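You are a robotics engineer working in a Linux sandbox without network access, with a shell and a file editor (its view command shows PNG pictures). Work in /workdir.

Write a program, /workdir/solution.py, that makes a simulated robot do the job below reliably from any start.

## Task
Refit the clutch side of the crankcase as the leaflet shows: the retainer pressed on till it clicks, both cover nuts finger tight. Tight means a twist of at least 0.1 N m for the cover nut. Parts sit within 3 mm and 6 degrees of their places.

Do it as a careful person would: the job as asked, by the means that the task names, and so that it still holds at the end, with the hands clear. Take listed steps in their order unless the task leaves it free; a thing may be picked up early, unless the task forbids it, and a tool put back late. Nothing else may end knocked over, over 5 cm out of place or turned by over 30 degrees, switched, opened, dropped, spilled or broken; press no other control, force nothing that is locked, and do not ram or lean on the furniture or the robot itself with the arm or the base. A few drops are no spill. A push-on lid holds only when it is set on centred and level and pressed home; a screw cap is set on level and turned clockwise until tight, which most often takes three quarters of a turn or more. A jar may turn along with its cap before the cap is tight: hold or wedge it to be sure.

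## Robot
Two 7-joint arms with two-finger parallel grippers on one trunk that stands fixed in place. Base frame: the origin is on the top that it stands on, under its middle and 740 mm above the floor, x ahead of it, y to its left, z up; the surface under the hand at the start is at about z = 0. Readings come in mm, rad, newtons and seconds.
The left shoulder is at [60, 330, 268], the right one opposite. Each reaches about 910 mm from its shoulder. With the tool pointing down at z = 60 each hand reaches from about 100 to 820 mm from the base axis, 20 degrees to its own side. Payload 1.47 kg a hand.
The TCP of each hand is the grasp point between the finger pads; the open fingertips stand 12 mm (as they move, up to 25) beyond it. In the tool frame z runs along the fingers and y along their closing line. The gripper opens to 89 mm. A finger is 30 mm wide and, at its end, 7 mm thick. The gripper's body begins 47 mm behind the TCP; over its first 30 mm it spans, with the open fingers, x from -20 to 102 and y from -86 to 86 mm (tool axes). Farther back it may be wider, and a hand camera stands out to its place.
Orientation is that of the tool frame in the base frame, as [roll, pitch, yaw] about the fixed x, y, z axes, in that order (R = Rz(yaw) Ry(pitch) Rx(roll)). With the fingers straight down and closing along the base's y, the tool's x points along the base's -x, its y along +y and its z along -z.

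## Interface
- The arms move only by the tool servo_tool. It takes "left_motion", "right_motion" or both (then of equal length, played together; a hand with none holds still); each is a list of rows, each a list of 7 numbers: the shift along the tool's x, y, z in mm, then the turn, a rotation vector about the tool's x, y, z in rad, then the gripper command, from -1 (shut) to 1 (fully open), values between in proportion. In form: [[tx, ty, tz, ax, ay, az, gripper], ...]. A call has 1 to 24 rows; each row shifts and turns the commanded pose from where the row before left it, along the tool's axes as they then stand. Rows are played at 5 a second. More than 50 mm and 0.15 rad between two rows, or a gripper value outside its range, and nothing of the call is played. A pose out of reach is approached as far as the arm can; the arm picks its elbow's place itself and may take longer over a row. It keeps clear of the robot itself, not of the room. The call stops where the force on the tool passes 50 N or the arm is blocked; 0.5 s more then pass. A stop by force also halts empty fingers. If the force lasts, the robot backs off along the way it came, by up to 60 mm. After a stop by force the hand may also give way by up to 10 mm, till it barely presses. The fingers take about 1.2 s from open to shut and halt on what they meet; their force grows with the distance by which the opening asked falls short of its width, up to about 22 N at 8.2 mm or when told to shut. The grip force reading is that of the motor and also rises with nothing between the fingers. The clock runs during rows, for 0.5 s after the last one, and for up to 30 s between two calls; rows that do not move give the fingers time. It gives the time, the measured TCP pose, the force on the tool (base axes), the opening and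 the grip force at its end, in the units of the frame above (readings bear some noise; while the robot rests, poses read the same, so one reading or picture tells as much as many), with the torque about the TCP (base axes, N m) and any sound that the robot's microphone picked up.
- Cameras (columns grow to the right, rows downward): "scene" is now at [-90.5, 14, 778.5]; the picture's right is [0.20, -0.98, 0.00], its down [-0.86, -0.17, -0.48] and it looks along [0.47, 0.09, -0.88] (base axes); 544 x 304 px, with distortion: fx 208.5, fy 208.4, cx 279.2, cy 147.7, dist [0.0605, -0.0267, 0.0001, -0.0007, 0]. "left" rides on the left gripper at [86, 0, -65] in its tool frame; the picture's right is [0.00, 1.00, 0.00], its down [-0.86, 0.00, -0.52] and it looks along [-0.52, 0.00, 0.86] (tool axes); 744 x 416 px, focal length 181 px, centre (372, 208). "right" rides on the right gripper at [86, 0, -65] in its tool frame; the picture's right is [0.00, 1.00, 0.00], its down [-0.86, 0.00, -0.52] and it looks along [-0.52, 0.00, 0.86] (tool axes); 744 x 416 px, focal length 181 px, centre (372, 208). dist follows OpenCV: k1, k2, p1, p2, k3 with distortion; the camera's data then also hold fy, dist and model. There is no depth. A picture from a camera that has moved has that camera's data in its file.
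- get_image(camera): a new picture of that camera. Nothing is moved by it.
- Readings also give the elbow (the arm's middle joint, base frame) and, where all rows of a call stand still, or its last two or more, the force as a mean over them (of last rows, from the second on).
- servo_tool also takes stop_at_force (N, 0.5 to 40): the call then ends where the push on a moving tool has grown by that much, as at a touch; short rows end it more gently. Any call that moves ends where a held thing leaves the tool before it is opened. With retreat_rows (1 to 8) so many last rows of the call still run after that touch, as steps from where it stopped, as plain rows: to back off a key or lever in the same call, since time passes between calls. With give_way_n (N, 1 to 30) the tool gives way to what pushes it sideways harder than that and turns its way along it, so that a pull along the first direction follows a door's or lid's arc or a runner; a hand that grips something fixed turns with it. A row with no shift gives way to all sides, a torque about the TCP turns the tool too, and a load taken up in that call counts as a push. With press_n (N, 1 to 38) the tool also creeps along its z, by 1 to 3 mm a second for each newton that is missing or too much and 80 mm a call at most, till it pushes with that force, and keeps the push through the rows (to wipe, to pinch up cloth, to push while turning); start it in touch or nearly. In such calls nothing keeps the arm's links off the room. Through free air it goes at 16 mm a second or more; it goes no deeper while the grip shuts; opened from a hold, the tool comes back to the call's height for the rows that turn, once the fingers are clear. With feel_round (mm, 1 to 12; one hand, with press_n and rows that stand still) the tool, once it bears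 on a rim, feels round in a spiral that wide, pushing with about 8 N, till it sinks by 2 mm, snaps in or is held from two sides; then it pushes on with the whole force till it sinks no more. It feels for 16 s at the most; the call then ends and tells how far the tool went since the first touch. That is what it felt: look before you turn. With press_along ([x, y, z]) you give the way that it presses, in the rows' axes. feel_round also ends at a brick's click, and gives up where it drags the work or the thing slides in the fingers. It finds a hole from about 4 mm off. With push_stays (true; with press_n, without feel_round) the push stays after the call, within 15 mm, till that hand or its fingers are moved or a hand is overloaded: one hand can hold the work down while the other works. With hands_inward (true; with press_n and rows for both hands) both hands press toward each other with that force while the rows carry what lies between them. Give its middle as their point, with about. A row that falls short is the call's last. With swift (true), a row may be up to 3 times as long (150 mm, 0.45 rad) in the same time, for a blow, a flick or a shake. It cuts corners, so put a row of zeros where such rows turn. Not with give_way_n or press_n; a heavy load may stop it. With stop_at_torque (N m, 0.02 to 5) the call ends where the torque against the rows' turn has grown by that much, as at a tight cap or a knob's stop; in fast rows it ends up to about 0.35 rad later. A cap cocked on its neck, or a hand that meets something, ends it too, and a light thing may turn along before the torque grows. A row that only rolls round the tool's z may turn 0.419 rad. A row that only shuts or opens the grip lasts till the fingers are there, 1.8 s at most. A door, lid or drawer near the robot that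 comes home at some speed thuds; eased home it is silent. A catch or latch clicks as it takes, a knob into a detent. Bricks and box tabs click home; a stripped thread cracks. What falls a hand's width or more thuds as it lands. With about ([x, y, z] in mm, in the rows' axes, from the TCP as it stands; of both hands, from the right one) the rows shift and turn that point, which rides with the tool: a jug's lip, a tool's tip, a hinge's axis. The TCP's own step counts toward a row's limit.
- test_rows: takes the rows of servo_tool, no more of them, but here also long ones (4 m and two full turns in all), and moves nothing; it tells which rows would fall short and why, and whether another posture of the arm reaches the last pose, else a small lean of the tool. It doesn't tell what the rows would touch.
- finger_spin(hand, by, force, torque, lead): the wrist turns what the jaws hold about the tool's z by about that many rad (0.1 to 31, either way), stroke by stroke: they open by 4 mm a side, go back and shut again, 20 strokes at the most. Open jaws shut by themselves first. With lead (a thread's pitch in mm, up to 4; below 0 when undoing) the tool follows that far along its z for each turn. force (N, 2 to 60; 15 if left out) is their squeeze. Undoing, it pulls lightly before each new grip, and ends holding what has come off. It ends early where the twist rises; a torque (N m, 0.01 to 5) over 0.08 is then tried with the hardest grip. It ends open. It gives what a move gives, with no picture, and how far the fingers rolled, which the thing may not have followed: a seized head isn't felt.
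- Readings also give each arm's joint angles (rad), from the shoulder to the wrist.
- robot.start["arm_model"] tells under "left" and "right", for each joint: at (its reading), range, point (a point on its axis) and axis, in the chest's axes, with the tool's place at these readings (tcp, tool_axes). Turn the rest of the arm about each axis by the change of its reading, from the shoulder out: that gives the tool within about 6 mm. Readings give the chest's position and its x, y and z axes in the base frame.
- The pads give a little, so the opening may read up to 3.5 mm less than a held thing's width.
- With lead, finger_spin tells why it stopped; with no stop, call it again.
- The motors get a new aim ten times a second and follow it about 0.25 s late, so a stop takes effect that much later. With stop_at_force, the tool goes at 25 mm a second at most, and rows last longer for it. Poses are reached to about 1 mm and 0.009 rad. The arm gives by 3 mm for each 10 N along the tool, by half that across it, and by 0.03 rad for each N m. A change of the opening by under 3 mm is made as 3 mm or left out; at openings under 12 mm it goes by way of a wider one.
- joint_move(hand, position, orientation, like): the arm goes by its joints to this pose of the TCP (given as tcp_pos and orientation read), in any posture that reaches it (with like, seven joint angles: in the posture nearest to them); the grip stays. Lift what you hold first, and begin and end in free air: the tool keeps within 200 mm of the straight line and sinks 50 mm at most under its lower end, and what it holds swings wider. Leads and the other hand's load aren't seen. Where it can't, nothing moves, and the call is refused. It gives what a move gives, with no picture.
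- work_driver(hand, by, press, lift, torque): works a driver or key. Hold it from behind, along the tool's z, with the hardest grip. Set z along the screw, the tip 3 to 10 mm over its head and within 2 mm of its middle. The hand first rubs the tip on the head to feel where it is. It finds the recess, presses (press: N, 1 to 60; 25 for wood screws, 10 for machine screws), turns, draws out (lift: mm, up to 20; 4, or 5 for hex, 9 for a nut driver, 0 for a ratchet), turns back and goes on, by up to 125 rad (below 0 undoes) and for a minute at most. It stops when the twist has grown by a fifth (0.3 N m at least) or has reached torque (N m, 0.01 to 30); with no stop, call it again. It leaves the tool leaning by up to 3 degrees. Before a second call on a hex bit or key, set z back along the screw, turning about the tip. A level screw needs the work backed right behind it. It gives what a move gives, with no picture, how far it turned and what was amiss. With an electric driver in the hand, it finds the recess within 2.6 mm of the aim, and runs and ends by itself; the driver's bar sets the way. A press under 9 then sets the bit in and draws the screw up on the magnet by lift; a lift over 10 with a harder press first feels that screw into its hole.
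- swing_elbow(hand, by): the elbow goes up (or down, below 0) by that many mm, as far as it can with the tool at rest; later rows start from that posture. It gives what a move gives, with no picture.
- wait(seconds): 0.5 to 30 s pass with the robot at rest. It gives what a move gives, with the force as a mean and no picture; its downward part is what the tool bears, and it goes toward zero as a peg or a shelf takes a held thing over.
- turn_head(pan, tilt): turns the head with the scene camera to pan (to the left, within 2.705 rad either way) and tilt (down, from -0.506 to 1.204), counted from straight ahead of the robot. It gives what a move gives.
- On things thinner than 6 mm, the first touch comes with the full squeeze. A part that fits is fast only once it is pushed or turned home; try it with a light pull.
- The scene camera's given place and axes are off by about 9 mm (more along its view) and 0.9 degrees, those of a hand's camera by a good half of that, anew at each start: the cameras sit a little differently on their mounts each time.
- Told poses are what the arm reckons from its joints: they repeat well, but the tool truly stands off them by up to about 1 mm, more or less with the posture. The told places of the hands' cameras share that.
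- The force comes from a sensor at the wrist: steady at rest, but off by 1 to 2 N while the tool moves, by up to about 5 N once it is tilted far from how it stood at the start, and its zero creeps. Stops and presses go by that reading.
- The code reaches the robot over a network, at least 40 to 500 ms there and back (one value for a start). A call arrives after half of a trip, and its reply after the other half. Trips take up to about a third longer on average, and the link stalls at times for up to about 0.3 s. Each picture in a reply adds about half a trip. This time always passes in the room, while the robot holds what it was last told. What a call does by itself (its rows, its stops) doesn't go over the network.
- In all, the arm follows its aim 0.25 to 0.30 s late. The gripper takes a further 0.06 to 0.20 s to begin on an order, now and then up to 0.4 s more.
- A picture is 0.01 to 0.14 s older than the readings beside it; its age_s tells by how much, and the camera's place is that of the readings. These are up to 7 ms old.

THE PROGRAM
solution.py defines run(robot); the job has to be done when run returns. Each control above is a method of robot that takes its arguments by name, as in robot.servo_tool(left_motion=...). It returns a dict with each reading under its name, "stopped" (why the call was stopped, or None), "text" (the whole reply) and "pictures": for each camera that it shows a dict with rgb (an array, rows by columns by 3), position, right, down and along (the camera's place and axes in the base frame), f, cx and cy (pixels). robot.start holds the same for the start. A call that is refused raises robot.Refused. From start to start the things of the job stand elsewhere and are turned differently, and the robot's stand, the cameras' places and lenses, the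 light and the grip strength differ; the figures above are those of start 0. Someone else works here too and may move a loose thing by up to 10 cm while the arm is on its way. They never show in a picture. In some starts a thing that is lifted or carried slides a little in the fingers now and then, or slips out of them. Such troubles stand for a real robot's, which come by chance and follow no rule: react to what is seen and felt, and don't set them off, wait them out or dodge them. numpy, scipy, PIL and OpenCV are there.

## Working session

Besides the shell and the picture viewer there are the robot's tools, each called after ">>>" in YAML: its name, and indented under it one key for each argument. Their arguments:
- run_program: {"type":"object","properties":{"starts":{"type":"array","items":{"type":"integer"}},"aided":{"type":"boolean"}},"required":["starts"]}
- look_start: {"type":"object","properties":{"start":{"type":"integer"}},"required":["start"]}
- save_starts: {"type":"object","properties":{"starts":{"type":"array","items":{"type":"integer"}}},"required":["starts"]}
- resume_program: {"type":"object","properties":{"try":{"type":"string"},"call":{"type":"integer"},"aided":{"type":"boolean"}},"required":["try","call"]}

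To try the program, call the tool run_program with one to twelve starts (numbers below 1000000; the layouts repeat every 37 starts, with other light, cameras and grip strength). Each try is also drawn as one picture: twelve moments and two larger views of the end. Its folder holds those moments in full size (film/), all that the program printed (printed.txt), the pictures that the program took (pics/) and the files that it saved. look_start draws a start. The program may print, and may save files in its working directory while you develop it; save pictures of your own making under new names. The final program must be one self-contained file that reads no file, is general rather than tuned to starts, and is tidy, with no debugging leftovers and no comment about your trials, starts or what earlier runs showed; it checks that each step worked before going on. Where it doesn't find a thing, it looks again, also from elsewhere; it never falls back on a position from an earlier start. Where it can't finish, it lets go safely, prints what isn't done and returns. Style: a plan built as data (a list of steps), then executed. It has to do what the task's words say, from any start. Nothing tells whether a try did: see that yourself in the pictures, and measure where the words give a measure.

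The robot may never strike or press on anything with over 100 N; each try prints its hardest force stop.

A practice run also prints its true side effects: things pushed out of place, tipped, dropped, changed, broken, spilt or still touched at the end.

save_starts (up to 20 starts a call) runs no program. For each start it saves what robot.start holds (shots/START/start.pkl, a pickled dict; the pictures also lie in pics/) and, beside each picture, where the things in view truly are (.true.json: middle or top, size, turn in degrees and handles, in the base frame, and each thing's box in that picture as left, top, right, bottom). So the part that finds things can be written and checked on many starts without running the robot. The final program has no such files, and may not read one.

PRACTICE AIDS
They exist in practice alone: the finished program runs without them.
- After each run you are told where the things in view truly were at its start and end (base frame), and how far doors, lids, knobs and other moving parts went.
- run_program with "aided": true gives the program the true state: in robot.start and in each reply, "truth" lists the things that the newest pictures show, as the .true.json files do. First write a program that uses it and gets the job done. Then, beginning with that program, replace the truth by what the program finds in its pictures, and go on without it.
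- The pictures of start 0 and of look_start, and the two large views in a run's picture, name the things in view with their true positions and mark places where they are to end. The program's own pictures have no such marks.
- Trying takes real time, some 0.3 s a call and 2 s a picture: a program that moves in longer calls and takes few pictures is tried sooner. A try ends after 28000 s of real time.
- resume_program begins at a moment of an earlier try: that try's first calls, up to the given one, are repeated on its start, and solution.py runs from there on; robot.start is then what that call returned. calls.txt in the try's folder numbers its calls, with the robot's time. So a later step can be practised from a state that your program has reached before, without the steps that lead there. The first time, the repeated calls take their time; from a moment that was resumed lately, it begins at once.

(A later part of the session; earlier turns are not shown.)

```bash
cd /workdir/dev; cat p10_job.py
```

```text
from p9_grip import *
#---
# ---------------------------------------------------------------- the job

@dataclass(eq=False)
class Step:
    name: str
    part: Part
    seat: tuple                              # where the part's foot belongs, on the crankcase
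    entry: float                             # the foot's height where it meets the shaft or stud
    finish: str                              # "slide", "click" or "screw"
    feeler: tuple                            # where (x), how far open and how high the fingers feel it
    engaged: float = 0.0                     # a height of the foot below which nothing can catch it
    drop: float = 0.0                        # how far above its seat it may be let go
    keyed: bool = False                      # whether it has to be turned like the part before it


PLAN = [
    Step("needle bearing on the shaft", BEARING, (0, 0, 66.3), 84.5, "slide", (0, 13, 81), 76),
    Step("clutch drum on the bearing", DRUM, (0, 0, 55), 71, "slide", (0, 32, 69), 65),
    Step("rim sprocket on the splines", SPROCKET, (0, 0, 69), 84.5, "slide", (0, 29, 78), 76.5, keyed=True),
    Step("retainer pressed on", RETAINER, (0, 0, 81), 84.5, "click", (0, 0, 91)),
    Step("side plate on the studs", PLATE, (90, 0, 70), 103, "slide", (90, 33, 72), 87, drop=9),
    Step("cover on the studs", COVER, (0, 0, 72), 103, "slide", (90, 24, 95), 84),
    Step("first cover nut tight", NUT, (STUDS[0], 0, 95), 103, "screw", (STUDS[0], 9, 107)),
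    Step("second cover nut tight", NUT, (STUDS[1], 0, 95), 103, "screw", (STUDS[1], 9, 107)),
]
MOST_TRIES = 8
THREAD_PITCH = 1.25
TWISTS = (0.15,) * 4 + (0.125,) * 4          # N m; the lesser is for a grip that slips at the greater


def step_before(step):
    return PLAN[PLAN.index(step) - 1] if step is not PLAN[0] else None


class Fitter:
    def __init__(self, robot, bench):
        self.robot, self.bench, self.room = robot, bench, bench.room
        self.fitted = {}                     # by step: the pose of its part
        self.tries = dict.fromkeys(PLAN, 0)
        self.failed = []                     # tool poses at which a grip came to nothing
        self.shoved = []                     # a step for each time that its part was shoved
        self.doubted = None                  # a step whose part may have been disturbed since
        self.rejected = None                 # a step whose part has failed its check
        self.stuck = None                    # a step whose part has withstood a pull

    @property
    def hand(self):
        return self.bench.hand

    # ------------------------------------------------------------ picking up and setting down

    def seats(self, step):
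        """All poses at which the step's part is at home."""
        case, period = self.bench.case, step.part.period
        if step.part is NUT or not period:
            period = np.pi / 12
        turn = heading(self.fitted[step_before(step)][:, 0]) - heading(case[:, 0]) if step.keyed else 0
        return np.array([case @ frame(step.seat, UP * (turn + yaw)) for yaw in np.arange(0, 6.28, period)])

    def seat_efforts(self, step, grips, slack=1):
        """For each grip and each seat, how hard it is to set the part there."""
        tools = (self.seats(step)[None] @ grips[:, None]).reshape(-1, 4, 4)
        efforts = self.room.without(step).effort(self.hand, tools, [step.part.width + 9], -step.drop - slack)
        return efforts.reshape(len(grips), -1)

    def can_reach(self, tool, above, opening=None, then=()):
        route = self.room.route(self.hand, shifted(tool, above * UP), opening)
        return route is not None and self.hand.can_follow(route, tool, *then)

    def grips(self, step, pose, direct):
        """The grips that keep clear of everything, the best first."""
        hand, room, part = self.hand, self.room.without(step), step.part
        flat = lies_flat(part, pose, self.bench.ground)
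        grips, widths, spares, costs = pinches_on(part) if flat else grips_on(part, pose)
        tools = pose @ grips
        direct = direct & (widths == part.width) & (part.oblong or (tilt_of(pose) < LEVEL) & (grips[:, 2, 2] < -0.999))
        costs += hand.strain(tools)
        for failed in self.failed:
            costs += 1.5 * (norm(tools[:, :3, 3] - failed[:3, 3]) < 25) * (tools[:, :3, 1] @ failed[:3, 1]) ** 8
        order = np.argsort(costs + DETOUR * ~direct)[:np.isfinite(costs).sum()]
        for first in range(0, len(order), 1200):
            batch = order[first:first + 1200]
            efforts = np.full((len(batch), 2), np.inf)
            for width in np.unique(widths[batch]):
                same = widths[batch] == width
                for narrow in (0, 1):
                    openings = width + 2, width + JAW_PLAY / (1 + narrow)
                    efforts[same, narrow] = room.effort(hand, tools[batch[same]], openings, -3 if flat else 1.2) + narrow
            total, later = costs[batch] + efforts.min(1), np.full(len(batch), np.inf)
            hopeful = [k for k in np.argsort(total) if direct[batch[k]] and np.isfinite(total[k])][:300]
            if hopeful:
                later[hopeful] = self.seat_efforts(step, grips[batch[hopeful]]).min(1)
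            total += np.where(np.isfinite(later), later, DETOUR + later.min(initial=DETOUR))
            for k in unlike(tools[batch], total, 10):
                best = batch[k]
                opening = widths[best] + JAW_PLAY / (1 + efforts[k].argmin())
                log("  grip?", "cost %.2f" % total[k], "leans", np.ravel(Load(part, inverse(grips[best]), widths[best]).leans()), "tool", self.bench.say(tools[best]), "held", inverse(grips[best])[:3, 3], "open", opening, "later %.1f" % later[k])  #dbg
                yield Grip(inverse(grips[best]), widths[best], opening, spares[best], flat, later[k] < np.inf)

    def choose_grip(self, step, pose, direct):
        """The best grip that the arm can get to, if there is any."""
        grips = self.grips(step, pose, direct)
        return next((grip for grip in grips if self.can_reach(pose @ inverse(grip.held), 35, grip.opening)), None)

    def fetch(self, step, pose):
        """Has the other hand bring a part into the open, if it can get at it."""
        bench = self.bench
        if norm((pose[:3, 3] - bench.helper.shoulder)[:2]) > 760:
            return False
        bench.work_with(bench.helper, pose[:3, 3])
        if grip := self.choose_grip(step, pose, False):
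            self.take_hold(step, pose, [], grip)
            self.lift_off(step)
            self.set_down(step)
        moved = grip is not None or self.shove(step, pose)
        bench.work_with(bench.worker)
        return moved

    def shove(self, step, pose):
        """Slides a cornered part with the shut fingertips to where there is room to grip it;
        failing that, from the second try on, to anywhere more in the open."""
        hand, room, part, shoulder = self.hand, self.room.without(step), step.part, self.bench.worker.shoulder
        push_first = (tilt_of(pose) > LEVEL) != self.shoved.count(step) % 2
        shifts, upturned = shoves_for(part, pose, room, shoulder), on_its_back(part, pose)
        for fussy, strokes, shift in product((True, False)[:self.tries[step]],
                                             (pushes, drags) if push_first else (drags, pushes), shifts):
            stages, costs = strokes(part, pose, shift, room)
            costs = costs.copy()
            for stage in stages:
                open_yet = np.isfinite(costs)
                costs[open_yet] += room.effort(hand, stage[open_yet], [0], 0) * 3 / len(stages)
            middle = carry(pose, part.middle) + shift
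            turn = pose[:3, :3] if upturned else UP * heading(pose[:, 0])
            end = part.resting(np.r_[middle[:2], room.height(middle)], turn)
            log("  shove?", strokes.__name__, shift @ self.bench.case[:3, :3], np.isfinite(costs).sum())  #dbg
            holds = self.hoists(step, end) if upturned else self.grips(step, end, False)
            outward = upturned or shift @ (middle - shoulder) > 0
            if not np.isfinite(costs).any() or not (next(holds, None) if fussy else outward):
                continue
            for k in unlike(stages[0], costs, 6):
                if self.can_reach(stages[0][k], 30, 0, then=[stages[-1][k]]):
                    log("  shove", strokes.__name__, self.bench.say(stages[0][k]), shift @ self.bench.case[:3, :3])  #dbg
                    self.room.travel(hand, shifted(stages[0][k], 30 * UP), 0, rest=4)
                    hand.sink(shifted(stages[0][k], -8 * UP), 2.5)
                    self.press(4, shifted(hand.pose, shift), stop_at_force=15)
                    hand.rise(30, step=8)
                    self.shoved.append(step)
                    self.bench.lay(step, end)
                    return True
        return False

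    def hoists(self, step, pose):
        """The ways of hoisting the upturned cover that keep clear, the easiest first; each with its way down."""
        place, room = frame(carry(pose, TAIL), UP * heading(-pose[:, 0])), self.room.without(step)
        ways = [(place @ up, down) for up, down in turnovers()]
        efforts = np.array([room.effort(self.hand, up, [TAIL_WIDTH + JAW_PLAY], 0).mean() for up, _ in ways])
        log("  hoists", efforts)  #dbg
        yield from (ways[k] for k in np.argsort(efforts) if np.isfinite(efforts[k]))

    def turn_over(self, step, pose):
        """Turns the cover right side up if it has fallen on its back."""
        hand, opening = self.hand, TAIL_WIDTH + JAW_PLAY
        for up, down in self.hoists(step, pose) if on_its_back(step.part, pose) else ():
            if self.can_reach(up[0], 35, opening, then=up[-1:]):
                self.take_hold(step, pose, [], Grip(inverse(up[0]) @ pose, TAIL_WIDTH, opening, 5, False, False))
                hand.load = Load(COVER, inverse(down[0]) @ HANGING, TAIL_WIDTH - 12)
                hand.play(up[1:], stop_at_force=12)
                log("  hoisted", hand.opening, hand.force, hand.reply["stopped"])  #dbg
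                self.lay_down(step, shifted(down, 14 * UP))
                return True
        return False

    def lay_down(self, step, way):
        """Lays the hanging cover down right side up, on a bare spot with room for the tool's way."""
        hand, room = self.hand, self.room
        turns = [frame(turn=UP * yaw) for yaw in np.arange(12) * np.pi / 6]
        spots, gaps = self.bench.bare_spots([carry(turn @ LAID_DOWN, COVER.hull) for turn in turns])
        places = np.concatenate([shifted(np.tile(turn, (len(spots), 1, 1)), spots) for turn in turns])
        costs = (np.where(gaps > 4, np.maximum(45 - gaps, 0) / 10, np.inf).ravel()
                 + norm(places[:, :3, 3] - hand.pose[:3, 3]) / 200 + sum(hand.strain(places @ tool) for tool in way[::3]))
        for k in unlike(places, costs, 25):
            tools = places[k] @ way
            clear = np.isfinite(room.effort(hand, tools, [FULL_OPENING], 0)).all()
            if clear and self.can_reach(tools[0], 0, then=tools[::-5][::-1]):
                break
        else:
            raise Mishap("there is no place to lay it down")
        room.travel(hand, tools[0])
        log("  lay down", self.bench.say(places[k]), hand.opening)  #dbg
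        hand.load = None
        self.bench.lay(step, places[k] @ LAID_DOWN)
        if not hand.play(tools[1:], stop_at_force=12):
            hand.sink(shifted(hand.pose, -hand.pose[2, 3] * UP), 2.5)
        log("  turned", hand.opening, hand.force, hand.reply["stopped"])  #dbg
        self.let_go(2 * JAW_PLAY)

    def seen_again(self, part, pose, shots):
        """The pose of a resting part, corrected by a new picture, and its likeness there.
        The helper, whose camera is not calibrated, goes by what the other camera saw."""
        if self.hand is self.bench.helper:
            return pose, 1.0
        shot = self.hand.look()
        if tilt_of(pose) < LEVEL:
            seen = refine(part.shape, pose, [shot], (2, 2, 0, 0, 0, 0.05 * bool(part.period)))
        else:
            seen = refine(part.shape, pose, shots + [shot], (2, 2, 2, 0.05, 0.05, 0.05))
        log("  again", seen[:3, 3] - pose[:3, 3], round(likeness(part, seen, [shot]), 2))  #dbg
        return seen, likeness(part, seen, [shot])

    def take_hold(self, step, pose, shots, grip):
        hand, bench, part = self.hand, self.bench, step.part
        self.room.travel(hand, shifted(pose @ inverse(grip.held), 35 * UP), grip.opening, rest=2)
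        pose, score = self.seen_again(part, pose, shots)
        if score < 0.3 * SURE and tilt_of(pose) < UPTURNED:
            raise Mishap("it is no longer where it was")
        tool = pose @ inverse(grip.held)
        self.failed.append(tool)
        free = hand.sink(shifted(tool, 22 * UP), 4, 5) and hand.sink(shifted(tool, 8 * UP), 4, 5) and hand.sink(tool)
        if not free:
            log("  touched", hand.pose[2, 3] - tool[2, 3], hand.force, "spare", grip.spare)  #dbg
            hand.rise(max(tip_reach(grip.width) - tip_reach(grip.opening), 0) + 0.4)
            if hand.pose[2, 3] - tool[2, 3] > grip.spare + 1:
                raise Mishap("something is in the fingers' way")
        if grip.scrapes:
            self.press(6)
        hand.set_opening(0)
        log("  shut", hand.opening, hand.pose[:3, 3] - tool[:3, 3], hand.force)  #dbg
        if not part.width - 3.5 - 2 * grip.scrapes < hand.opening < grip.width + 3.5:
            hand.set_opening(grip.opening)
            raise Mishap("the fingers missed it")
        self.failed.pop()
        across = hand.pose[:3, 1]
        pose = shifted(pose, across * ((hand.pose @ grip.held - pose)[:3, 3] @ across))
        pose = self.seen_again(part, pose, shots)[0]
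        hand.load = Load(part, inverse(hand.pose) @ pose, min(hand.opening, part.width))
        log("  held", hand.load.held[:3, 3])  #dbg
        bench.lay(step, None)

    def lift_off(self, step):
        pose = self.hand.pose @ self.hand.load.held
        if not self.hand.rise(25, step=5, stop_at_force=15):
            self.bench.lay(step, pose)
            self.let_go()
            self.stuck = step
            raise Mishap("it does not come free")

    def set_down(self, step):
        """Sets the held part down level, on a bare spot where it is easy to grip."""
        hand, room, load = self.hand, self.room, self.hand.load
        case, shoulder = self.bench.case, self.bench.worker.shoulder
        ways = [(load.part.resting(np.zeros(3), (pointing_down((0, 0, 0), yaw, lean) @ load.held)[:3, :3]), tilt)
                for yaw, (lean, tilt) in product(np.arange(12) * np.pi / 6, load.leans())]
        spots, gaps = self.bench.bare_spots([carry(part, load.part.hull) for part, _ in ways])
        out = (spots - shoulder)[:, :2]
        tools, costs = [], []
        for (part, tilt), gap in zip(ways, gaps):
            tools.append(shifted(np.tile(part @ inverse(load.held), (len(spots), 1, 1)), spots))
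            turn = wrap(heading(part[:, 0]) - np.arctan2(out[:, 1], out[:, 0])
                        - heading(case[:, 0]) + heading(case[:3, 3] - shoulder))
            costs.append(np.maximum(45 - gap, 0) / 10 + 9 * (gap < 4) + np.abs(norm(out) - 420) / 200
                         + norm(spots - hand.pose[:3, 3]) / 400 + norm(spots - case[:3, 3]) / 300
                         + load.part.oblong * np.abs(turn) + 15 * tilt)
        tools = np.concatenate(tools)
        costs = np.concatenate(costs) + room.effort(hand, shifted(tools, 20 * UP), [FULL_OPENING], 0)
        for k in unlike(tools, costs, 15):
            if self.can_reach(tools[k], 25):
                break
        else:
            raise Mishap("there is no place to set it down")
        room.travel(hand, shifted(tools[k], 25 * UP))
        hand.sink(shifted(tools[k], -4 * UP), 2.5)
        log("  set down", self.bench.say(hand.pose @ load.held), hand.reply["stopped"])  #dbg
        self.bench.lay(step, hand.pose @ load.held)
        self.let_go(JAW_PLAY)

    def let_go(self, play=9.0):
        self.hand.load = None
        self.hand.set_opening(self.hand.opening + play)
        self.hand.rise(30, step=8)

    # ------------------------------------------------------------ fitting

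    def foot(self):
        return (self.hand.pose @ self.hand.load.held)[2, 3]

    def lower(self, height, aim=None):
        """Lowers the held part, in line with a tool pose, until its foot is this high. Tells whether it touched."""
        aim = self.hand.pose if aim is None else aim
        free = self.hand.sink(shifted(aim, UP * (height - (aim @ self.hand.load.held)[2, 3])))
        log("  lowered", self.bench.say(self.hand.pose @ self.hand.load.held), not free)  #dbg
        return not free

    def press(self, force, end=None, **options):
        """Presses straight down, perhaps on the way to another pose. Tells whether something clicked."""
        way = [] if end is None else [self.hand.pose] * 2 + straight(self.hand.pose, end, 4)
        self.hand.play(way, rest=3, press_n=force, press_along=[float(x) for x in -self.hand.pose[2, :3]], **options)
        log("  press", force, options, self.bench.say(self.hand.pose @ (self.hand.load.held if self.hand.load else np.eye(4))), self.hand.reply["stopped"], [x for x in self.hand.reply["text"].split("\n") if "heard" in x or "went" in x])  #dbg
        return "snap" in self.hand.reply["text"] or "click" in self.hand.reply["text"]

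    def line_up(self, step):
        """Brings the held part right over its seat. Gives the tool's pose for the seat."""
        hand, load, part = self.hand, self.hand.load, step.part
        above, grip, seats = step.entry - step.seat[2] + 10, inverse(load.held), self.seats(step)
        for k in unlike(seats, self.seat_efforts(step, grip[None], slack=4)[0], 8):
            if self.can_reach(seats[k] @ grip, above):
                break
        else:
            raise Mishap("the seat is out of reach with this grip")
        self.room.travel(hand, shifted(seats[k] @ grip, above * UP), rest=2)
        shot = hand.look()
        carried = hand.pose @ load.held
        seen = as_carried(part, carried, shot)
        case = refine(CASE, self.bench.case, [shot], (1, 1, 0, 0, 0, 0.003))
        log("  hover", "slid", (inverse(hand.pose) @ seen - load.held)[:3, 3], np.degrees(rotvec(seen @ inverse(carried))), round(likeness(part, seen, [shot]), 2), "case", (case - self.bench.case)[:3, 3], round(agreement(CASE, case, [shot])[0], 2), "open", hand.opening)  #dbg
        slid = norm(seen[:3, 3] - carried[:3, 3]) > 2.5 and not part.oblong
        if slid or likeness(part, seen, [shot]) < (0.4 if part.oblong else 0.13) * (1 - 0.13 * self.tries[step]):
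            raise Mishap("it has shifted in the fingers")
        load.held = inverse(hand.pose) @ seen
        aim = case @ inverse(self.bench.case) @ seats[k] @ inverse(load.held)
        hand.sink(shifted(aim, (above - 7) * UP), 4, 5)
        return aim

    def slide(self, step, aim):
        """Lowers the part over its shaft or studs, and feels for the way in where it catches."""
        self.lower(step.seat[2] - 1, aim)
        for force, width, height in ((8, 3, step.seat[2] + step.drop + 3), (10, 4, step.engaged), (12, 5, step.engaged)):
            if self.foot() > height:
                self.press(force, feel_round=width)
                self.lower(step.seat[2] - 1)
        if self.foot() > step.engaged:
            raise Mishap("it does not go on")
        self.let_go()

    def click(self, step, aim):
        self.lower(step.seat[2], aim)
        if not (self.press(16) or self.press(18, feel_round=3) or self.press(22, feel_round=4)):
            raise Mishap("no click was heard")
        self.let_go()

    def spin(self, way, **options):
        """Turns the nut in the fingers, clockwise if way is 1. Gives the reason if it ended early."""
        hand = self.hand
        hand.note(self.robot.finger_spin(hand=hand.name, by=31 * way, force=20, lead=THREAD_PITCH * way, **options))
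        log("  spin", options, self.bench.say(hand.pose), hand.reply["stopped"], [x for x in hand.reply["text"].split("\n") if "rolled" in x or "heard" in x], hand.opening, hand.joints[6])  #dbg
        return hand.reply["stopped"]

    def screw(self, step, aim):
        """Runs the nut down until it has withstood the twist twice in a row."""
        if self.foot() > step.entry and not self.lower(step.entry - 4.5, aim):
            raise Mishap("it does not meet the stud")
        self.hand.load, proofs = None, 0
        for twist in TWISTS:
            reason = self.spin(1, torque=TWISTS[-1] if proofs else twist)
            proofs = proofs + 1 if reason and "torque asked for" in reason else 0
            if proofs == 2 or reason and not proofs:
                break
        self.let_go(6)
        if not proofs:
            raise Mishap("it did not come tight")

    def unscrew(self, step):
        hand, load = self.hand, self.hand.load
        self.bench.lay(step, hand.pose @ load.held)
        hand.load = None
        for _ in range(5):
            if self.spin(-1) or hand.opening < NUT.width + 3:
                break
        if abs(hand.opening - NUT.width) > 3:
            self.let_go(6)
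            raise Mishap("it does not come off the stud")
        hand.load = load
        self.bench.lay(step, None)

    def check(self, step):
        """Looks at the fitted part and feels how high it stands."""
        hand, bench, part = self.hand, self.bench, step.part
        x, opening, top = step.feeler
        seat = self.seats(step)[0]
        self.fitted.pop(step, None)
        bench.lay(step, seat)
        yaws = heading(bench.case[:, 0]) + np.arange(0, 6.28, np.pi if part.oblong else np.pi / 6)
        tools = np.array([pointing_down(carry(bench.case, (x, 0, top + tip_reach(opening))), yaw) for yaw in yaws])
        tool = tools[np.argmin(hand.strain(tools) + norm(tools[:, :3, 0] - hand.pose[:3, 0]) / 4)]
        self.room.travel(hand, shifted(tool, UP * (112 - top)), 60, rest=2)
        shot = hand.look()
        pose = refine(part.shape, spun(part, seat, [shot]), [shot], (1, 1, 0, 0, 0, 0.05))
        score = likeness(part, pose, [shot])
        hand.set_opening(opening)
        if hand.sink(shifted(tool, 5 * UP), 4, 5):
            hand.sink(shifted(tool, -4 * UP), 1)
        proud = hand.pose[2, 3] - tool[2, 3]
        log("  check", bench.say(pose), round(score, 2), "proud %.1f" % proud, hand.opening)  #dbg
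        hand.rise(115 - top, step=10)
        felt = proud > -3 or part is BEARING             # the fingertips may slip past its thin wall
        if score < 0.16 or not felt or proud > 2 or bench.is_bare_pad(part, pose, [shot]):
            self.rejected = step
            raise Mishap(f"the {part.name} does not sit right")
        self.fitted[step] = frame(seat[:3, 3], pose[:3, :3])
        bench.lay(step, None)
        bench.fix(step, part.shape, self.fitted[step], part.shape)

    def is_home(self, step, pose):
        """Whether a part that was found on the crankcase needs no more than a check."""
        seats = self.seats(step)
        near = norm(seats[0, :3, 3] - pose[:3, 3]) < 3 and np.abs(seats - pose)[:, :3, :3].max((1, 2)).min() < 0.14
        return near and (step.finish == "slide" or step.finish == "click" and self.stuck is step)

    def pick_up(self, step, trust):
        """Takes a part for the step, setting it down and gripping it anew until it is held squarely.
        With `trust`, a part that is found at home or on its stud stays there. Tells whether it was lifted."""
        for _ in range(6):
            pose, shots = self.bench.locate(step)
            off_seat = norm((pose[:3, 3] - carry(self.bench.case, step.seat))[:2])
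            at_seat = pose[2, 3] > 50 and off_seat < 15 + step.part.size[1] / 2
            on_stud = step.finish == "screw" and at_seat and off_seat < 3 and tilt_of(pose) < 0.25
            if tilt_of(pose) < LEVEL or on_stud:
                pose = frame(pose[:3, 3], UP * heading(pose[:, 0]))
            if trust and self.is_home(step, pose):
                return False
            if self.doubted and not at_seat:
                doubted, self.doubted = self.doubted, None
                self.check(doubted)
                continue
            grip = self.choose_grip(step, pose, on_stud or not at_seat)
            if grip is None or sum(norm(tool[:3, 3] - pose[:3, 3]) < 60 for tool in self.failed) > 2:
                self.failed.clear()
                cramped = norm((pose[:3, 3] - self.hand.shoulder)[:2]) < 160
                means = (self.fetch, self.shove) if cramped else (self.shove, self.fetch)
                if not at_seat and any(move(step, pose) for move in (self.turn_over, *means)):
                    continue
            if grip is None:
                raise Mishap("no grip on it is in reach")
            self.take_hold(step, pose, shots, grip)
            if on_stud and trust and grip.direct:
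                return False
            if on_stud:
                self.unscrew(step)
            self.lift_off(step)
            if grip.direct:
                return True
            self.set_down(step)
        raise Mishap("it could not be gripped squarely")

    def fit(self, step):
        self.bench.work_with(self.bench.worker)
        if self.hand.wound_up():
            self.regroup()
        lifted = self.pick_up(step, trust=self.rejected is not step)
        if self.hand.load:
            self.rejected = None
            aim = self.line_up(step) if lifted else self.hand.pose
            self.doubted = step_before(step)
            self.bench.loose[step] = self.seats(step)[0]
            getattr(self, step.finish)(step, aim)
        self.check(step)
        self.doubted = None

    def regroup(self):
        self.room.regroup(self.hand, heading(self.bench.case[:3, 3] - self.hand.shoulder))

    def free_hand(self, step, afresh):
        """After a mishap: sets down what is still held, or notes where it fell, and backs off.
        With `afresh`, the arm goes back to its plainest posture."""
        hand = self.hand
        for ease in (lambda: self.lift_off(step), self.regroup, self.regroup):
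            if hand.load and hand.holds() and not self.attempt(step, ease):
                self.attempt(step, lambda: self.set_down(step))
        if hand.load and not hand.holds():
            pose = hand.pose @ hand.load.held
            middle = carry(pose, step.part.middle)
            self.bench.lay(step, step.part.resting(np.r_[middle[:2], self.bench.ground.height(middle)], pose[:3, :3]))
            hand.load = None
        elif hand.load:
            load, hand.load = hand.load, None
            hand.sink(shifted(hand.pose, -hand.pose[2, 3] * UP), 2.5)
            self.bench.lay(step, hand.pose @ load.held)
            self.let_go()
        hand.rise(30, step=10)
        if afresh:
            self.attempt(step, self.regroup)

    def attempt(self, step, action):
        """Carries out an action for the step. Gives the trouble that ended it, if there was any."""
        try:
            action()
        except (Mishap, self.robot.Refused) as trouble:
            print(f"{step.name}: {trouble}")
            return trouble
        return None

    def work_through(self, plan):
        """Fits the parts in their order, each with a few tries. Gives the steps that are not done."""
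        while waiting := [step for step in plan if step not in self.fitted]:
            step = waiting[0]
            if self.tries[step] >= MOST_TRIES:
                break
            self.tries[step] += 1
            log("STEP", step.name, round(self.hand.reply["time"]))  #dbg
            if trouble := self.attempt(step, lambda: self.fit(step)):
                self.attempt(step, lambda: self.free_hand(step, afresh=self.tries[step] > 1))
                self.tries[step] += 3 * isinstance(trouble, Setback)
        self.hand.rise(100)
        return waiting


def unlike(poses, costs, most):
    """The indices of the cheapest poses, passing over those that are much like an earlier one."""
    costs = costs.copy()
    for _ in range(most):
        if not np.isfinite(costs).any():
            return
        k = costs.argmin()
        yield k
        gaps = np.abs(poses - poses[k])
        costs[(gaps[:, :3, :3].max((1, 2)) < 0.2) & (gaps[:, :3, 3].max(1) < 80)] = np.inf


def run(robot):
    bench = Bench(robot)
    try:
        bench.get_to_know(robot, PLAN)
    except (Mishap, robot.Refused) as trouble:
        print(f"Nothing is fitted: {trouble}")
        return
    waiting = Fitter(robot, bench).work_through(PLAN)
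    log("END", round(bench.hand.reply["time"]), "mem", __import__("resource").getrusage(0).ru_maxrss // 1024, "cpu", round(__import__("time").process_time()))  #dbg
    print("Not done: " + "; ".join(step.name for step in waiting) if waiting else "All is fitted and checked.")
```

```bash
cd /workdir/dev; cat p9_grip.py
```

```text
from p8_bench import *
#---
# ---------------------------------------------------------------- how to grip

EASY_LEANS = -0.6, 1.15                      # the least and the most of the tool, at the bench
FAR_LEANS = -0.78, 1.42                      # likewise, for a part that needs them
LEVEL = 0.05                                 # a part that tilts less than this counts as level
UPTURNED = 2.0                               # and one that tilts more than this as upside down
DETOUR = 4.0                                 # the cost of setting a part down to grip it anew
JAW_PLAY = 14.0                              # by which the open fingers are wider than the part
TAIL, TAIL_WIDTH = np.array([113.0, 0, 11]), 57.0                    # where the upturned cover is gripped
HANGING = frame((35, 0, 185), (0, -np.pi / 2, 0)) @ frame(-TAIL)     # its pose halfway through a turnover
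LAID_DOWN = frame((37, 0, 0))                                        # and at the end


@dataclass(eq=False)
class Load:
    part: Part
    held: np.ndarray                         # the part's pose in the tool's frame
    width: float

    def leans(self):
        """Leans of the tool at which the part can be set down, each with the tilt that it leaves."""
        level = self.part.righting(np.arctan2(self.held[0, 2], -self.held[2, 2]))
        easy, far = np.clip(level, *EASY_LEANS), np.clip(level, *FAR_LEANS)
        tool = pointing_down((0, 0, 0), 0, far)
        lowest = carry(tool @ self.held, self.part.corners)[:, 2].min()
        needed = abs(level - easy) > 0.7 and carry(tool, body_points(self.width))[:, 2].min() > lowest + 5
        return [(lean, abs(level - lean)) for lean in ([easy, far] if needed else [easy])]


@dataclass(eq=False)
class Grip:
    held: np.ndarray
    width: float                             # of the part where the fingers meet it
    opening: float                           # of the fingers before they close
    spare: float                             # how much higher the fingers would still hold it
    scrapes: bool                            # whether they have to bear on the ground as they close
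    direct: bool                             # whether the part can go straight to its seat


def bite(part, leans, asides, depths):
    """For each grip: the share of the part's flank between the pads, and whether they reach its skirt."""
    half, foot, top = part.flanks
    radius, rim = part.skirt

    def covered(across, up, margin):
        x = np.outer(np.cos(leans), across) + np.outer(np.sin(leans), up) - asides[:, None]
        z = np.outer(np.sin(leans), across) - np.outer(np.cos(leans), up) - depths[:, None]
        return (np.abs(x) < 15 + margin) & (z < margin)

    across, up = np.meshgrid(np.linspace(-half, half, 5), (np.arange(10) - 4.5) / 10 * (top - foot))
    chord = np.linspace(-1, 1, 9) * np.sqrt(max(radius ** 2 - part.width ** 2 / 4, 0))
    skirt = covered(chord, np.full(9, rim - (foot + top) / 2), 0.9).any(1) & (radius > 0)
    return covered(across.ravel(), up.ravel(), 0).mean(1), skirt


def grips_on(part, pose):
    """Tool poses in the part's frame that grip its flanks, with their widths, spare depths and costs."""
    half, foot, top = part.flanks
    tilted = tilt_of(pose) > LEVEL
    free = not part.closing or (tilted and part.small)
    ways = heading(pose[2]) * tilted + np.arange(12) * np.pi / 12 if free else part.closing
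    turns = [(way + side, lean) for way in ways for side in (np.pi / 2, -np.pi / 2) for lean in np.arange(-18, 24) * 0.15]
    frames = np.array([pointing_down(UP * (foot + top) / 2, *turn) for turn in turns])
    world = pose @ frames
    lean, roll = np.arctan2(world[:, 2, 0], -world[:, 2, 2]), np.abs(world[:, 2, 1])
    usable = np.flatnonzero((lean > FAR_LEANS[0]) & (lean < EASY_LEANS[1]) & (roll < (0.55 if part.oblong else 0.2)))
    k, aside, depth = np.reshape(np.meshgrid(usable, (0, -5, 5, -10, 10), np.arange(-3, 11.0)), (3, -1))
    k = k.astype(int)
    against = np.array(turns)[k, 1]
    share, skirt = bite(part, against, aside, depth)
    spare = sum(bite(part, against, aside, depth - less)[0] > 0.25 for less in range(1, 8))
    widths = np.where(skirt, 2 * part.skirt[0], part.width)
    righting = part.righting(against)
    costs = (3 * (1 - share) + np.abs(aside) / 8 + 1.2 * np.abs(lean[k]) + 4 * roll[k] + 2 * skirt
             + 8 * np.abs(righting - np.clip(righting, *EASY_LEANS))
             + 0.1 * np.abs(depth - (top - foot) / 2 - 1.5) + 0.8 * np.maximum(5.5 - depth - (top - foot) / 2, 0))
    keep = (share > 0.25) & (widths < 70)
    grips = frames[k][keep]
    tips = np.array([tip_reach(width) for width in widths[keep]])
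    grips[:, :3, 3] += grips[:, :3, 0] * aside[keep, None] + grips[:, :3, 2] * (depth[keep] - tips)[:, None]
    return grips, widths[keep], spare[keep], costs[keep]


def lies_flat(part, pose, ground):
    """Whether it is the thin plate, with no room for the fingertips under its edge."""
    return part is PLATE and ground.gap(carry(pose, [(0, 27, 0), (0, -27, 0)]), 0) < 4.5


def pinches_on(part):
    """Likewise for the plate where it lies flat: the fingertips' corners slide in along the ground."""
    yaws, leans = np.reshape(np.meshgrid((0, np.pi), (-0.55, 0.55, 0.75, 0.95)), (2, -1))
    grips = np.array([pointing_down((0, 0, 0), yaw, lean) @ frame((15 * np.sign(lean), 0, -tip_reach(part.width)))
                      for yaw, lean in zip(yaws, leans)])
    return grips, np.full(len(grips), part.width), np.full(len(grips), 4), 2 * np.abs(leans - 0.7)


def on_its_back(part, pose):
    return part is COVER and tilt_of(pose) > UPTURNED


@lru_cache
def turnovers():
    """Pairs of ways for the tool, from the upturned cover's tail, with x toward its nose. On the first it is
    hoisted and swings nose down between the pads; on the second it is tipped on, and laid down about its nose."""
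    def way(side, lean, stops):
        corners = [pointing_down((ahead, 0, up), np.pi * (side > 0), lean + side * tip) @ frame(-18 * UP)
                   for ahead, up, tip in stops]
        return np.array(corners[:1] + [tool for a, b in zip(corners, corners[1:]) for tool in straight(a, b, 20)])

    arc = [(176 * np.cos(pitch) - 22, 176 * np.sin(pitch) - 2, 1.2) for pitch in np.linspace(1.1, 0.2, 10)]
    return [(way(side, lean, [(0, 0, side * (first - lean)), (35, 185, 0)]),
             way(side, lean, [(35, 185, 0), (35, 185, 1.2), *arc]))
            for side, lean in ((1, -0.3), (-1, 0.3), (1, 0), (-1, 0.6)) for first in (0, -0.3, 0.3, 0.55)]


@lru_cache
def touches():
    """Poses at which the shut fingertips rest on the origin, with their costs."""
    tools, costs = [], []
    for yaw, lean, roll in product(np.arange(36) * np.pi / 18, np.arange(-3, 7) * 0.2, np.arange(-2, 3) * 0.2):
        tool = pointing_down((0, 0, 0), yaw, lean) @ frame(turn=(roll, 0, 0))
        for x in [-15 * np.sign(lean)] if lean else (0, -11, 11):
            tools.append(shifted(tool, -tool[:3, :3] @ (x, -7 * np.sign(roll and tool[2, 1]), tip_reach(0))))
            costs.append(abs(x) / 15 + abs(lean) + 3 * abs(roll))
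    return np.array(tools), np.array(costs)


def shoves_for(part, pose, room, shoulder):
    """Level shifts along which the part can slide, those that end most in the open first."""
    shifts = np.array([(*shift, 0) for length in (25, 45, 80, 120) for shift in polygon(length, 16)])
    way = carry(pose, part.corners) + np.linspace(0.2, 1, 12)[:, None, None, None] * shifts[:, None]
    climb = np.maximum(room.height(way) - way[..., 2] - 2, 0).mean((0, 2))
    ends = carry(pose, part.middle) + shifts[:, None] + ring_of(part.size[1] / 2 + 12, 0)
    walled = np.minimum(room.height(ends, 3), 50).mean(1)
    cramped = np.maximum(170 - norm((ends.mean(1) - shoulder)[:, :2]), 0)
    costs = walled / 10 + norm(shifts) / 100 + 4 * climb + cramped / 15
    return np.array([shifts[k] for k in np.argsort(costs) if climb[k] < 0.7 and cramped[k] < 60][:20])


def drags(part, pose, shift, room):
    """Strokes that take the part along under the fingertips: tool poses by stage, and costs."""
    middle, heights = carry(pose, part.middle), carry(pose, part.corners)[:, 2]
    tools, costs = touches()
    tools = shifted(tools, np.r_[middle[:2], np.percentile(heights, 50 if part is PLATE else 85)])
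    sunk = UP * (room.height(middle + shift) - heights.min())
    return [tools, shifted(tools, shift / 2), shifted(tools, shift + sunk / 2)], costs


def pushes(part, pose, shift, room):
    """Strokes that push the part from behind, with the fingertips on the ground; likewise."""
    middle, corners = carry(pose, part.middle), carry(pose, part.corners)
    way, across = shift / norm(shift), np.cross(UP, shift) / norm(shift)
    tools, costs = (np.concatenate([each] * 3) for each in touches())
    tips, aside = carry_all(tools, finger_points(0)), np.repeat((0, -5, 5), len(tools) // 3)
    low = tips[..., 2] < min(np.ptp(corners[:, 2]), 8)
    lead = np.where(tips[..., 2] < np.ptp(corners[:, 2]), tips @ way, 0).max(1)
    starts = (middle - np.outer(lead + ((middle - corners) @ way).max() + 3, way)
              + np.outer(aside - (tips @ across * low).sum(1) / low.sum(1), across)) * (1, 1, 0)
    spots = starts + np.linspace(0, 1, 6)[:, None, None] * shift
    heights = spots[..., 2] = np.array([1 - room.gap(tips + spot[:, None], 0) for spot in spots])
    bites = (heights[0] < corners[:, 2].max() - min(4, part.size[2] / 4)) & (heights[0] > corners[:, 2].min() - 8)
    smooth = (np.diff(heights, axis=0) < 0.5).all(0)
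    return [shifted(tools, spot) for spot in spots], np.where(bites & smooth, costs + lead / 15 + np.abs(aside) / 5, np.inf)
```

```bash
cd /workdir/dev; cat p8_bench.py; cat t_to2.py; ls /workdir/tries 2>/dev/null | tail -5; ls /workdir
```

```text
from p7_find import *
#---
# ---------------------------------------------------------------- the work place

POLE = Shape(1).rod(32, 0, 900, flanks=False).rod(55, 0, 60, flanks=False)
ARM_FOOT = Shape(1).rod(68, 0, 30, flanks=False).rod(60, 30, 190, flanks=False)
IDLE_ARM = Shape(1).rod(66, 0, 900, flanks=False)
WALL = Shape(1).block(rectangle(-1500, 1500, -15, 300), 0, 2000)
SURVEY = (-350, -240, -120, 10, 140, 270, 400)       # along the crankcase's x
SURE = 0.34                                          # the likeness of a part that is really there


class Bench:
    """What is known of the work place, and the looking that keeps it up to date."""

    def __init__(self, robot):
        self.screens = {}
        self.hands = [Hand(robot, name, self.screens) for name in SIDES]
        self.worker = self.helper = None     # the hand nearer to the crankcase, and the other one
        self.hand = None                     # the one of the two that is not parked
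        self.case = self.green = self.view = None
        self.room = Room()                   # all that the hand has to keep clear of
        self.ground = Room()                 # all that a part can lie on
        self.loose = {}                      # by step: the pose of the part that waits for it
        self.room.put("pole", POLE, np.eye(4))

    def fix(self, name, bulk, pose, screen=None):
        self.room.put(name, bulk, pose)
        self.ground.put(name, bulk, pose)
        if screen:
            self.screens[name] = screen, pose

    def lay(self, step, pose):
        """Notes where the step's part lies loose; None if it is in the hand or lost."""
        self.room.remove(step)
        self.ground.remove(step)
        self.screens.pop(step, None)
        self.loose.pop(step, None)
        if pose is not None:
            self.loose[step] = pose
            self.room.put(step, step.part.shape, pose)

    def find_case(self, robot):
        """Finds the crankcase, and picks the hand that is nearer to it."""
        shots = [Shot(hand, robot.start["pictures"][hand.name], hand.opening) for hand in self.hands]
        for turn in (1.2, -1.2, 0, None):
            score, self.case = max(map(find_crankcase, shots), key=lambda match: match[0])
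            if score > 0.4:
                break
            if turn is None:
                raise Mishap("the crankcase is not in sight")
            for hand in self.hands:
                hand.play(hand.swing(hand.from_arm([380, hand.state()[1], 460, turn, 0, 0])), 2)
            shots = [hand.look() for hand in self.hands]
        self.worker, self.helper = sorted(self.hands, key=lambda hand: norm(hand.shoulder - self.case[:3, 3]))
        self.hand, (_, bearing, _, turn, _, _) = self.worker, self.helper.state()
        self.helper.play(self.helper.swing(self.helper.from_arm([230, bearing, 620, turn, 0, 0]), step=44))
        self.worker.wall = self.helper.wall = find_wall(self.case, shots)
        self.room.put("wall", WALL, self.worker.wall)
        self.room.put("case", crankcase_bulk(), self.case)
        return [shot for shot in shots if shot.hand is self.worker]

    def work_with(self, hand, spot=None):
        """Parks the other arm if that one was at work: stretched upward, with its narrow side to the spot.
        An arm rises and sinks close to its own shoulder, since it has to pass under the parked hand."""
        idle = self.hand
        for height in (300, 620) if idle is not hand else ():
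            bearing = idle.first_bearing if spot is None else heading(spot - idle.shoulder)
            self.room.travel(idle, idle.from_arm([230, bearing, height, 0, 0, 0]))
        self.hand = hand
        for each in self.hands:
            self.room.put(each.name, ARM_FOOT if each is hand else IDLE_ARM, frame(each.shoulder * (1, 1, 0)))
        if idle is not hand:
            self.room.travel(hand, shifted(hand.pose, (300 - hand.pose[2, 3]) * UP))

    def measure_case(self):
        """Pictures of the crankcase from three sides, which give its pose and the camera's."""
        hand, middle = self.hand, carry(self.case, (50, 0, 0))
        for height, spread in ((230, 1.9), (250, 1.5)):
            shots = []
            for turn in np.array([spread, 0, -spread]) * (np.sign(hand.state()[3]) or 1):
                yaw = heading(middle - hand.shoulder) + turn
                pose = camera_at(middle + (50 * np.cos(yaw), 50 * np.sin(yaw), height), yaw, 0)
                if not shots:
                    self.room.travel(hand, frame((*pose[:2, 3], 350), pose[:3, :3]), rest=0)
                self.room.travel(hand, pose, rest=2)
                shots.append(hand.look())
            case = calibrate(hand, self.case, shots)
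            log("cal", [agreement(CASE, case, [shot])[0] for shot in shots])  #dbg
            if min(agreement(CASE, case, [shot])[0] for shot in shots) > 0.45:
                self.case = case
                return shots
            hand.eye = np.eye(4)
        raise Mishap("the crankcase could not be measured")

    def get_to_know(self, robot, steps):
        """Finds the fixed things, and a likely place for each step's part."""
        first = self.find_case(robot)
        hand, shots = self.hand, self.measure_case()
        hand.grey = grey_tint(self.case, shots)
        self.green = bench_tint(self.case, shots)
        self.fix("case", crankcase_bulk(), self.case, CASE)
        leaflet = find_leaflet(self.case, shots + first)[1]
        self.room.put("leaflet", leaflet_bulk(), leaflet)
        self.screens.update(leaflet=(PAGE_EDGES, leaflet @ ON_STAND), pole=(POLE, np.eye(4)))
        self.screens.update({each.name: (ARM_FOOT, frame(each.shoulder * (1, 1, 0))) for each in self.hands})
        self.work_with(hand)
        for shot in shots:
            shot.screens = list(self.screens.values())
        self.view = self.survey(1, shots)
        for k, outline in enumerate(self.view.boards()):
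            self.fix(("board", k), Shape(1).block(outline, 0, 10), np.eye(4))
        for part in PARTS:
            waiting = [step for step in steps if step.part is part]
            most = 7 if part is NUT else 1 if part.oblong else 3
            for step, pose in zip(waiting, self.sightings(self.view, part, self.room, most)):
                self.lay(step, pose)
                log("seen", step.name, self.say(pose))  #dbg

    def say(self, pose):  #dbg
        pose = inverse(self.case) @ pose  #dbg
        return "%s tilt %.1f yaw %.1f" % (pose[:3, 3].round(1), np.degrees(tilt_of(pose)), np.degrees(heading(pose[:3, 0])))  #dbg
  #dbg
    def survey(self, side, shots=()):
        spots = [carry(self.case, (x, 110 * side * (-1) ** k, 0)) for k, x in enumerate(SURVEY)]
        return self.look_over(spots, 270, shots)

    def look_over(self, spots, height, shots=()):
        shots = list(shots) + [overview(self.hand, self.room, spot, height) for spot in spots]
        return TopView(self.case, self.ground, self.green, [shot for shot in shots if shot])

    def sightings(self, view, part, taken, most):
        spots = [spot for spot in view.spots(part, taken, self.ground) if not self.is_fixture(part, spot[1])]
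        return [pose for pose in view.sightings(part, spots[:most], self.ground)
                if not self.is_fixture(part, carry(pose, part.middle))]

    def leads(self, part, last):
        """Places to look for a part at: where it last was, near there, then anywhere."""
        def sighted(view, most):
            return [carry(pose, part.middle) for pose in self.sightings(view, part, self.bulky(), 2 * most)[:most]]

        def combed(view, around, radius):
            support = Room({name: thing for name, thing in self.room.things.items()
                            if name in self.ground.things or name in self.loose and not name.part.small})
            weak = []
            for score, pose in view.comb(part, around, radius, support) if part is not COVER else ():
                middle = carry(pose, part.middle)
                if score > 0.15: log("  comb", round(score, 2), self.say(pose))  #dbg
                if score < 0.15 or self.is_fixture(part, middle):
                    continue
                if score > min(self.sure_from(part, pose), SURE):
                    yield middle
                else:
                    weak.append((score, middle))
            yield from (middle for _, middle in sorted(weak, key=lambda match: -match[0])[:2])

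        most = 4 if part.small else 2
        if last is not None:
            spot = carry(last, part.middle)
            yield spot
            view = self.look_over(np.c_[polygon(75, 3, spot[:2]), np.zeros(3)], 170 + 0.4 * spot[2])
            yield from sighted(view, most // 2)
            yield from combed(view, spot, 100)
            yield from sighted(view, most)
        yield from sighted(self.view, most)
        self.view = self.survey(-1)
        yield from sighted(self.view, 2 * most)
        view = self.look_over(carry(self.case, np.c_[BASE_PLATE * (0.8, 1.3), np.zeros(4)]), 190)
        yield from combed(view, carry(self.case, (45, 0, 0)), 170)
        self.view = self.survey(1)
        yield from sighted(self.view, 2 * most)

    def is_fixture(self, part, spot):
        """Whether what looks like a small part is a bolt, a fitted nut or a piece of an arm's foot."""
        heads = [pose[:3, 3] for shape, pose in self.ground.things.values() if shape is NUT.shape]
        heads += list(carry(self.case, np.c_[BOLTS, np.zeros(4)]))
        places = [(head, 9) for head in heads] + [(hand.shoulder, 95) for hand in self.hands]
        return part.small and any(norm((spot - place)[:2]) < radius for place, radius in places)

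    def bulky(self):
        """The room without its small loose parts."""
        return self.room.without(*[step for step in self.loose if step.part.small])

    def bare_spots(self, outlines):
        """Spots on the bare bench; and how far each outline, put at each spot, stays from other things."""
        points = self.view.points
        bare = ndimage.binary_closing(self.view.green, np.ones((3, 3))) & (self.room.height(points) == 0)
        clear = ndimage.distance_transform_edt(bare) * CELL
        spots = points[::14, ::14][clear[::14, ::14] > 30]
        cells = (spots[:, None] + np.array(outlines)[:, None] - points[0, 0]) @ self.case[:3, :2] / CELL
        return spots, ndimage.map_coordinates(clear, np.moveaxis(cells, -1, 0), order=0).min(-1)

    def sure_from(self, part, pose):
        """The likeness that proves a part; less for one on its side on the bare bench, which it mirrors."""
        middle = carry(pose, part.middle)
        lying = part.small and abs(pose[2, 2]) < 0.4 and middle[2] < 11.5 and not self.bulky().height(middle)
        return SURE + 0.1 * part.oblong - 0.11 * lying

    def is_bare_pad(self, part, pose, shots):
        """Whether what looks like the side plate is the pad itself, whose slot the plate would hide."""
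        on_pad = part is PLATE and norm(pose[:3, 3] - carry(self.case, (90, 0, 72))) < 28
        return on_pad and agreement(PAD_SLOT, self.case, shots, square_of_shifts(1, 0.5)).max() > 0.35

    def inspect(self, part, spot):
        """The part's pose and the close pictures that show it, or None if it is not at the spot."""
        shots, reach = [], max(9, part.reach / 3)
        while len(shots) < 2 and (shot := close_up(self.hand, self.room, spot, shots, 165 if part is COVER else 115)):
            shots.append(shot)
            score, pose = match_part(part, spot, shots, self.ground, reach)
            log("  inspect", part.name, round(score, 2), round(likeness(part, pose, [shot]), 2), self.say(pose))  #dbg
            if score < 0.55 * self.sure_from(part, pose) or likeness(part, pose, [shot]) < 0.4 * score:
                return None
        if not shots or score < self.sure_from(part, pose) or self.is_bare_pad(part, pose, shots):
            return None
        spot = carry(pose, part.middle)
        rivals = [other for other in PARTS if other is not part and other.small and part.small]
        if any(match_part(other, spot, shots, self.ground, 4.5)[0] > score for other in rivals):
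            log("  rival")  #dbg
            return None
        return None if self.is_fixture(part, spot) else (pose, shots)

    def locate(self, step):
        """The pose of a part for the step, with the close pictures that show it."""
        part, last, empty = step.part, self.loose.get(step), []
        self.lay(step, None)
        for spot in self.leads(part, last):
            if sum(norm(spot - tried) < 8 for tried in empty) > 1:
                continue
            self.lay(step, part.resting(spot - UP * part.middle[2], np.eye(3) if last is None else last[:3, :3]))
            found = self.inspect(part, spot)
            self.lay(step, None)
            if found:
                for other, pose in list(self.loose.items()):
                    if other.part.small and norm(carry(pose, other.part.middle) - carry(found[0], part.middle)) < 10:
                        self.lay(other, last if other.part is part else None)
                self.lay(step, found[0])
                return found
            empty.append(spot)
        self.lay(step, last)
        raise Setback(f"the {part.name} is nowhere to be seen")
exec(open('t_to.py').read().split('for yaw in range')[0])
for at in ((-40,165),(60,150),(200,120),(100,-140),(250,0),(-150,-100),(280,140)):
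  row=[]
  for yaw in range(0,360,30):
    turn=frame(turn=UP*(heading(b.case[:,0])+np.radians(yaw)))@frame(turn=(0,3.04,0))
    pose=COVER.resting(carry(b.case,(*at,0)),turn[:3,:3]);b.lay(st,pose);h.load=None
    row.append(len(list(f.hoists(st,pose))))
  print(at,row)
dev
pics
runs
shots
solution.py
start0
tmp
```

```bash
cd /workdir/dev; grep -n "def pointing_down" -A8 p1_geom.py; cat ../runs/066*/printed.txt | cut -c1-200 | head -60; ls ../runs | tail -5
```

```text
cover on the studs: it could not be gripped squarely
cover on the studs: it slipped out of the fingers
cover on the studs: it slipped out of the fingers
['cover on the studs'] 1883
063_start1054
063_start1055
063_start1056
064_start1046
066_start1052
```

```bash
cd /workdir/dev; grep -n "def pointing_down" -A8 p*.py; ls ../runs/066*; ls ../runs/066*/pics | head -80; wc -l ../runs/066*/calls.txt; ls ../runs/066*/*.txt
```

```text
p4_hand.py:22:def pointing_down(at, yaw, lean=0.0):
p4_hand.py-23-    """A tool pose with the camera on the side `yaw`; a lean above 0 lifts the camera."""
p4_hand.py-24-    return frame(at, UP * yaw) @ frame(turn=(0, -lean, 0)) @ np.diag((1.0, -1.0, -1.0, 1.0))
p4_hand.py-25-
p4_hand.py-26-
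p4_hand.py-27-class Hand:
p4_hand.py-28-    def __init__(self, robot, name, screens):
p4_hand.py-29-        self.robot, self.name, start = robot, name, robot.start
p4_hand.py-30-        self.sense = 1 if name == "left" else -1         # the arms' joints count as mirror images
calls.txt
debug.txt
film
film.png
log.stream
pics
printed.txt
solution.py
496_left.json
496_left.png
498_left.json
498_left.png
499_right.json
499_right.png
503_left.json
503_left.png
507_left.json
507_left.png
510_left.json
510_left.png
513_left.json
513_left.png
517_left.json
517_left.png
521_left.json
521_left.png
524_left.json
524_left.png
528_left.json
528_left.png
531_left.json
531_left.png
534_left.json
534_left.png
537_left.json
537_left.png
540_left.json
540_left.png
544_left.json
544_left.png
548_left.json
548_left.png
553_left.json
553_left.png
564_left.json
564_left.png
567_left.json
567_left.png
570_left.json
570_left.png
573_left.json
573_left.png
576_left.json
576_left.png
579_left.json
579_left.png
582_left.json
582_left.png
587_left.json
587_left.png
597_left.json
597_left.png
600_left.json
600_left.png
603_left.json
603_left.png
606_left.json
606_left.png
609_left.json
609_left.png
612_left.json
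612_left.png
616_left.json
616_left.png
621_left.json
621_left.png
630_left.json
630_left.png
633_left.json
633_left.png
636_left.json
636_left.png
639_left.json
639_left.png
642_left.json
642_left.png
646_left.json
646_left.png
792 ../runs/066_start1052/calls.txt
../runs/066_start1052/calls.txt
../runs/066_start1052/debug.txt
../runs/066_start1052/printed.txt
```

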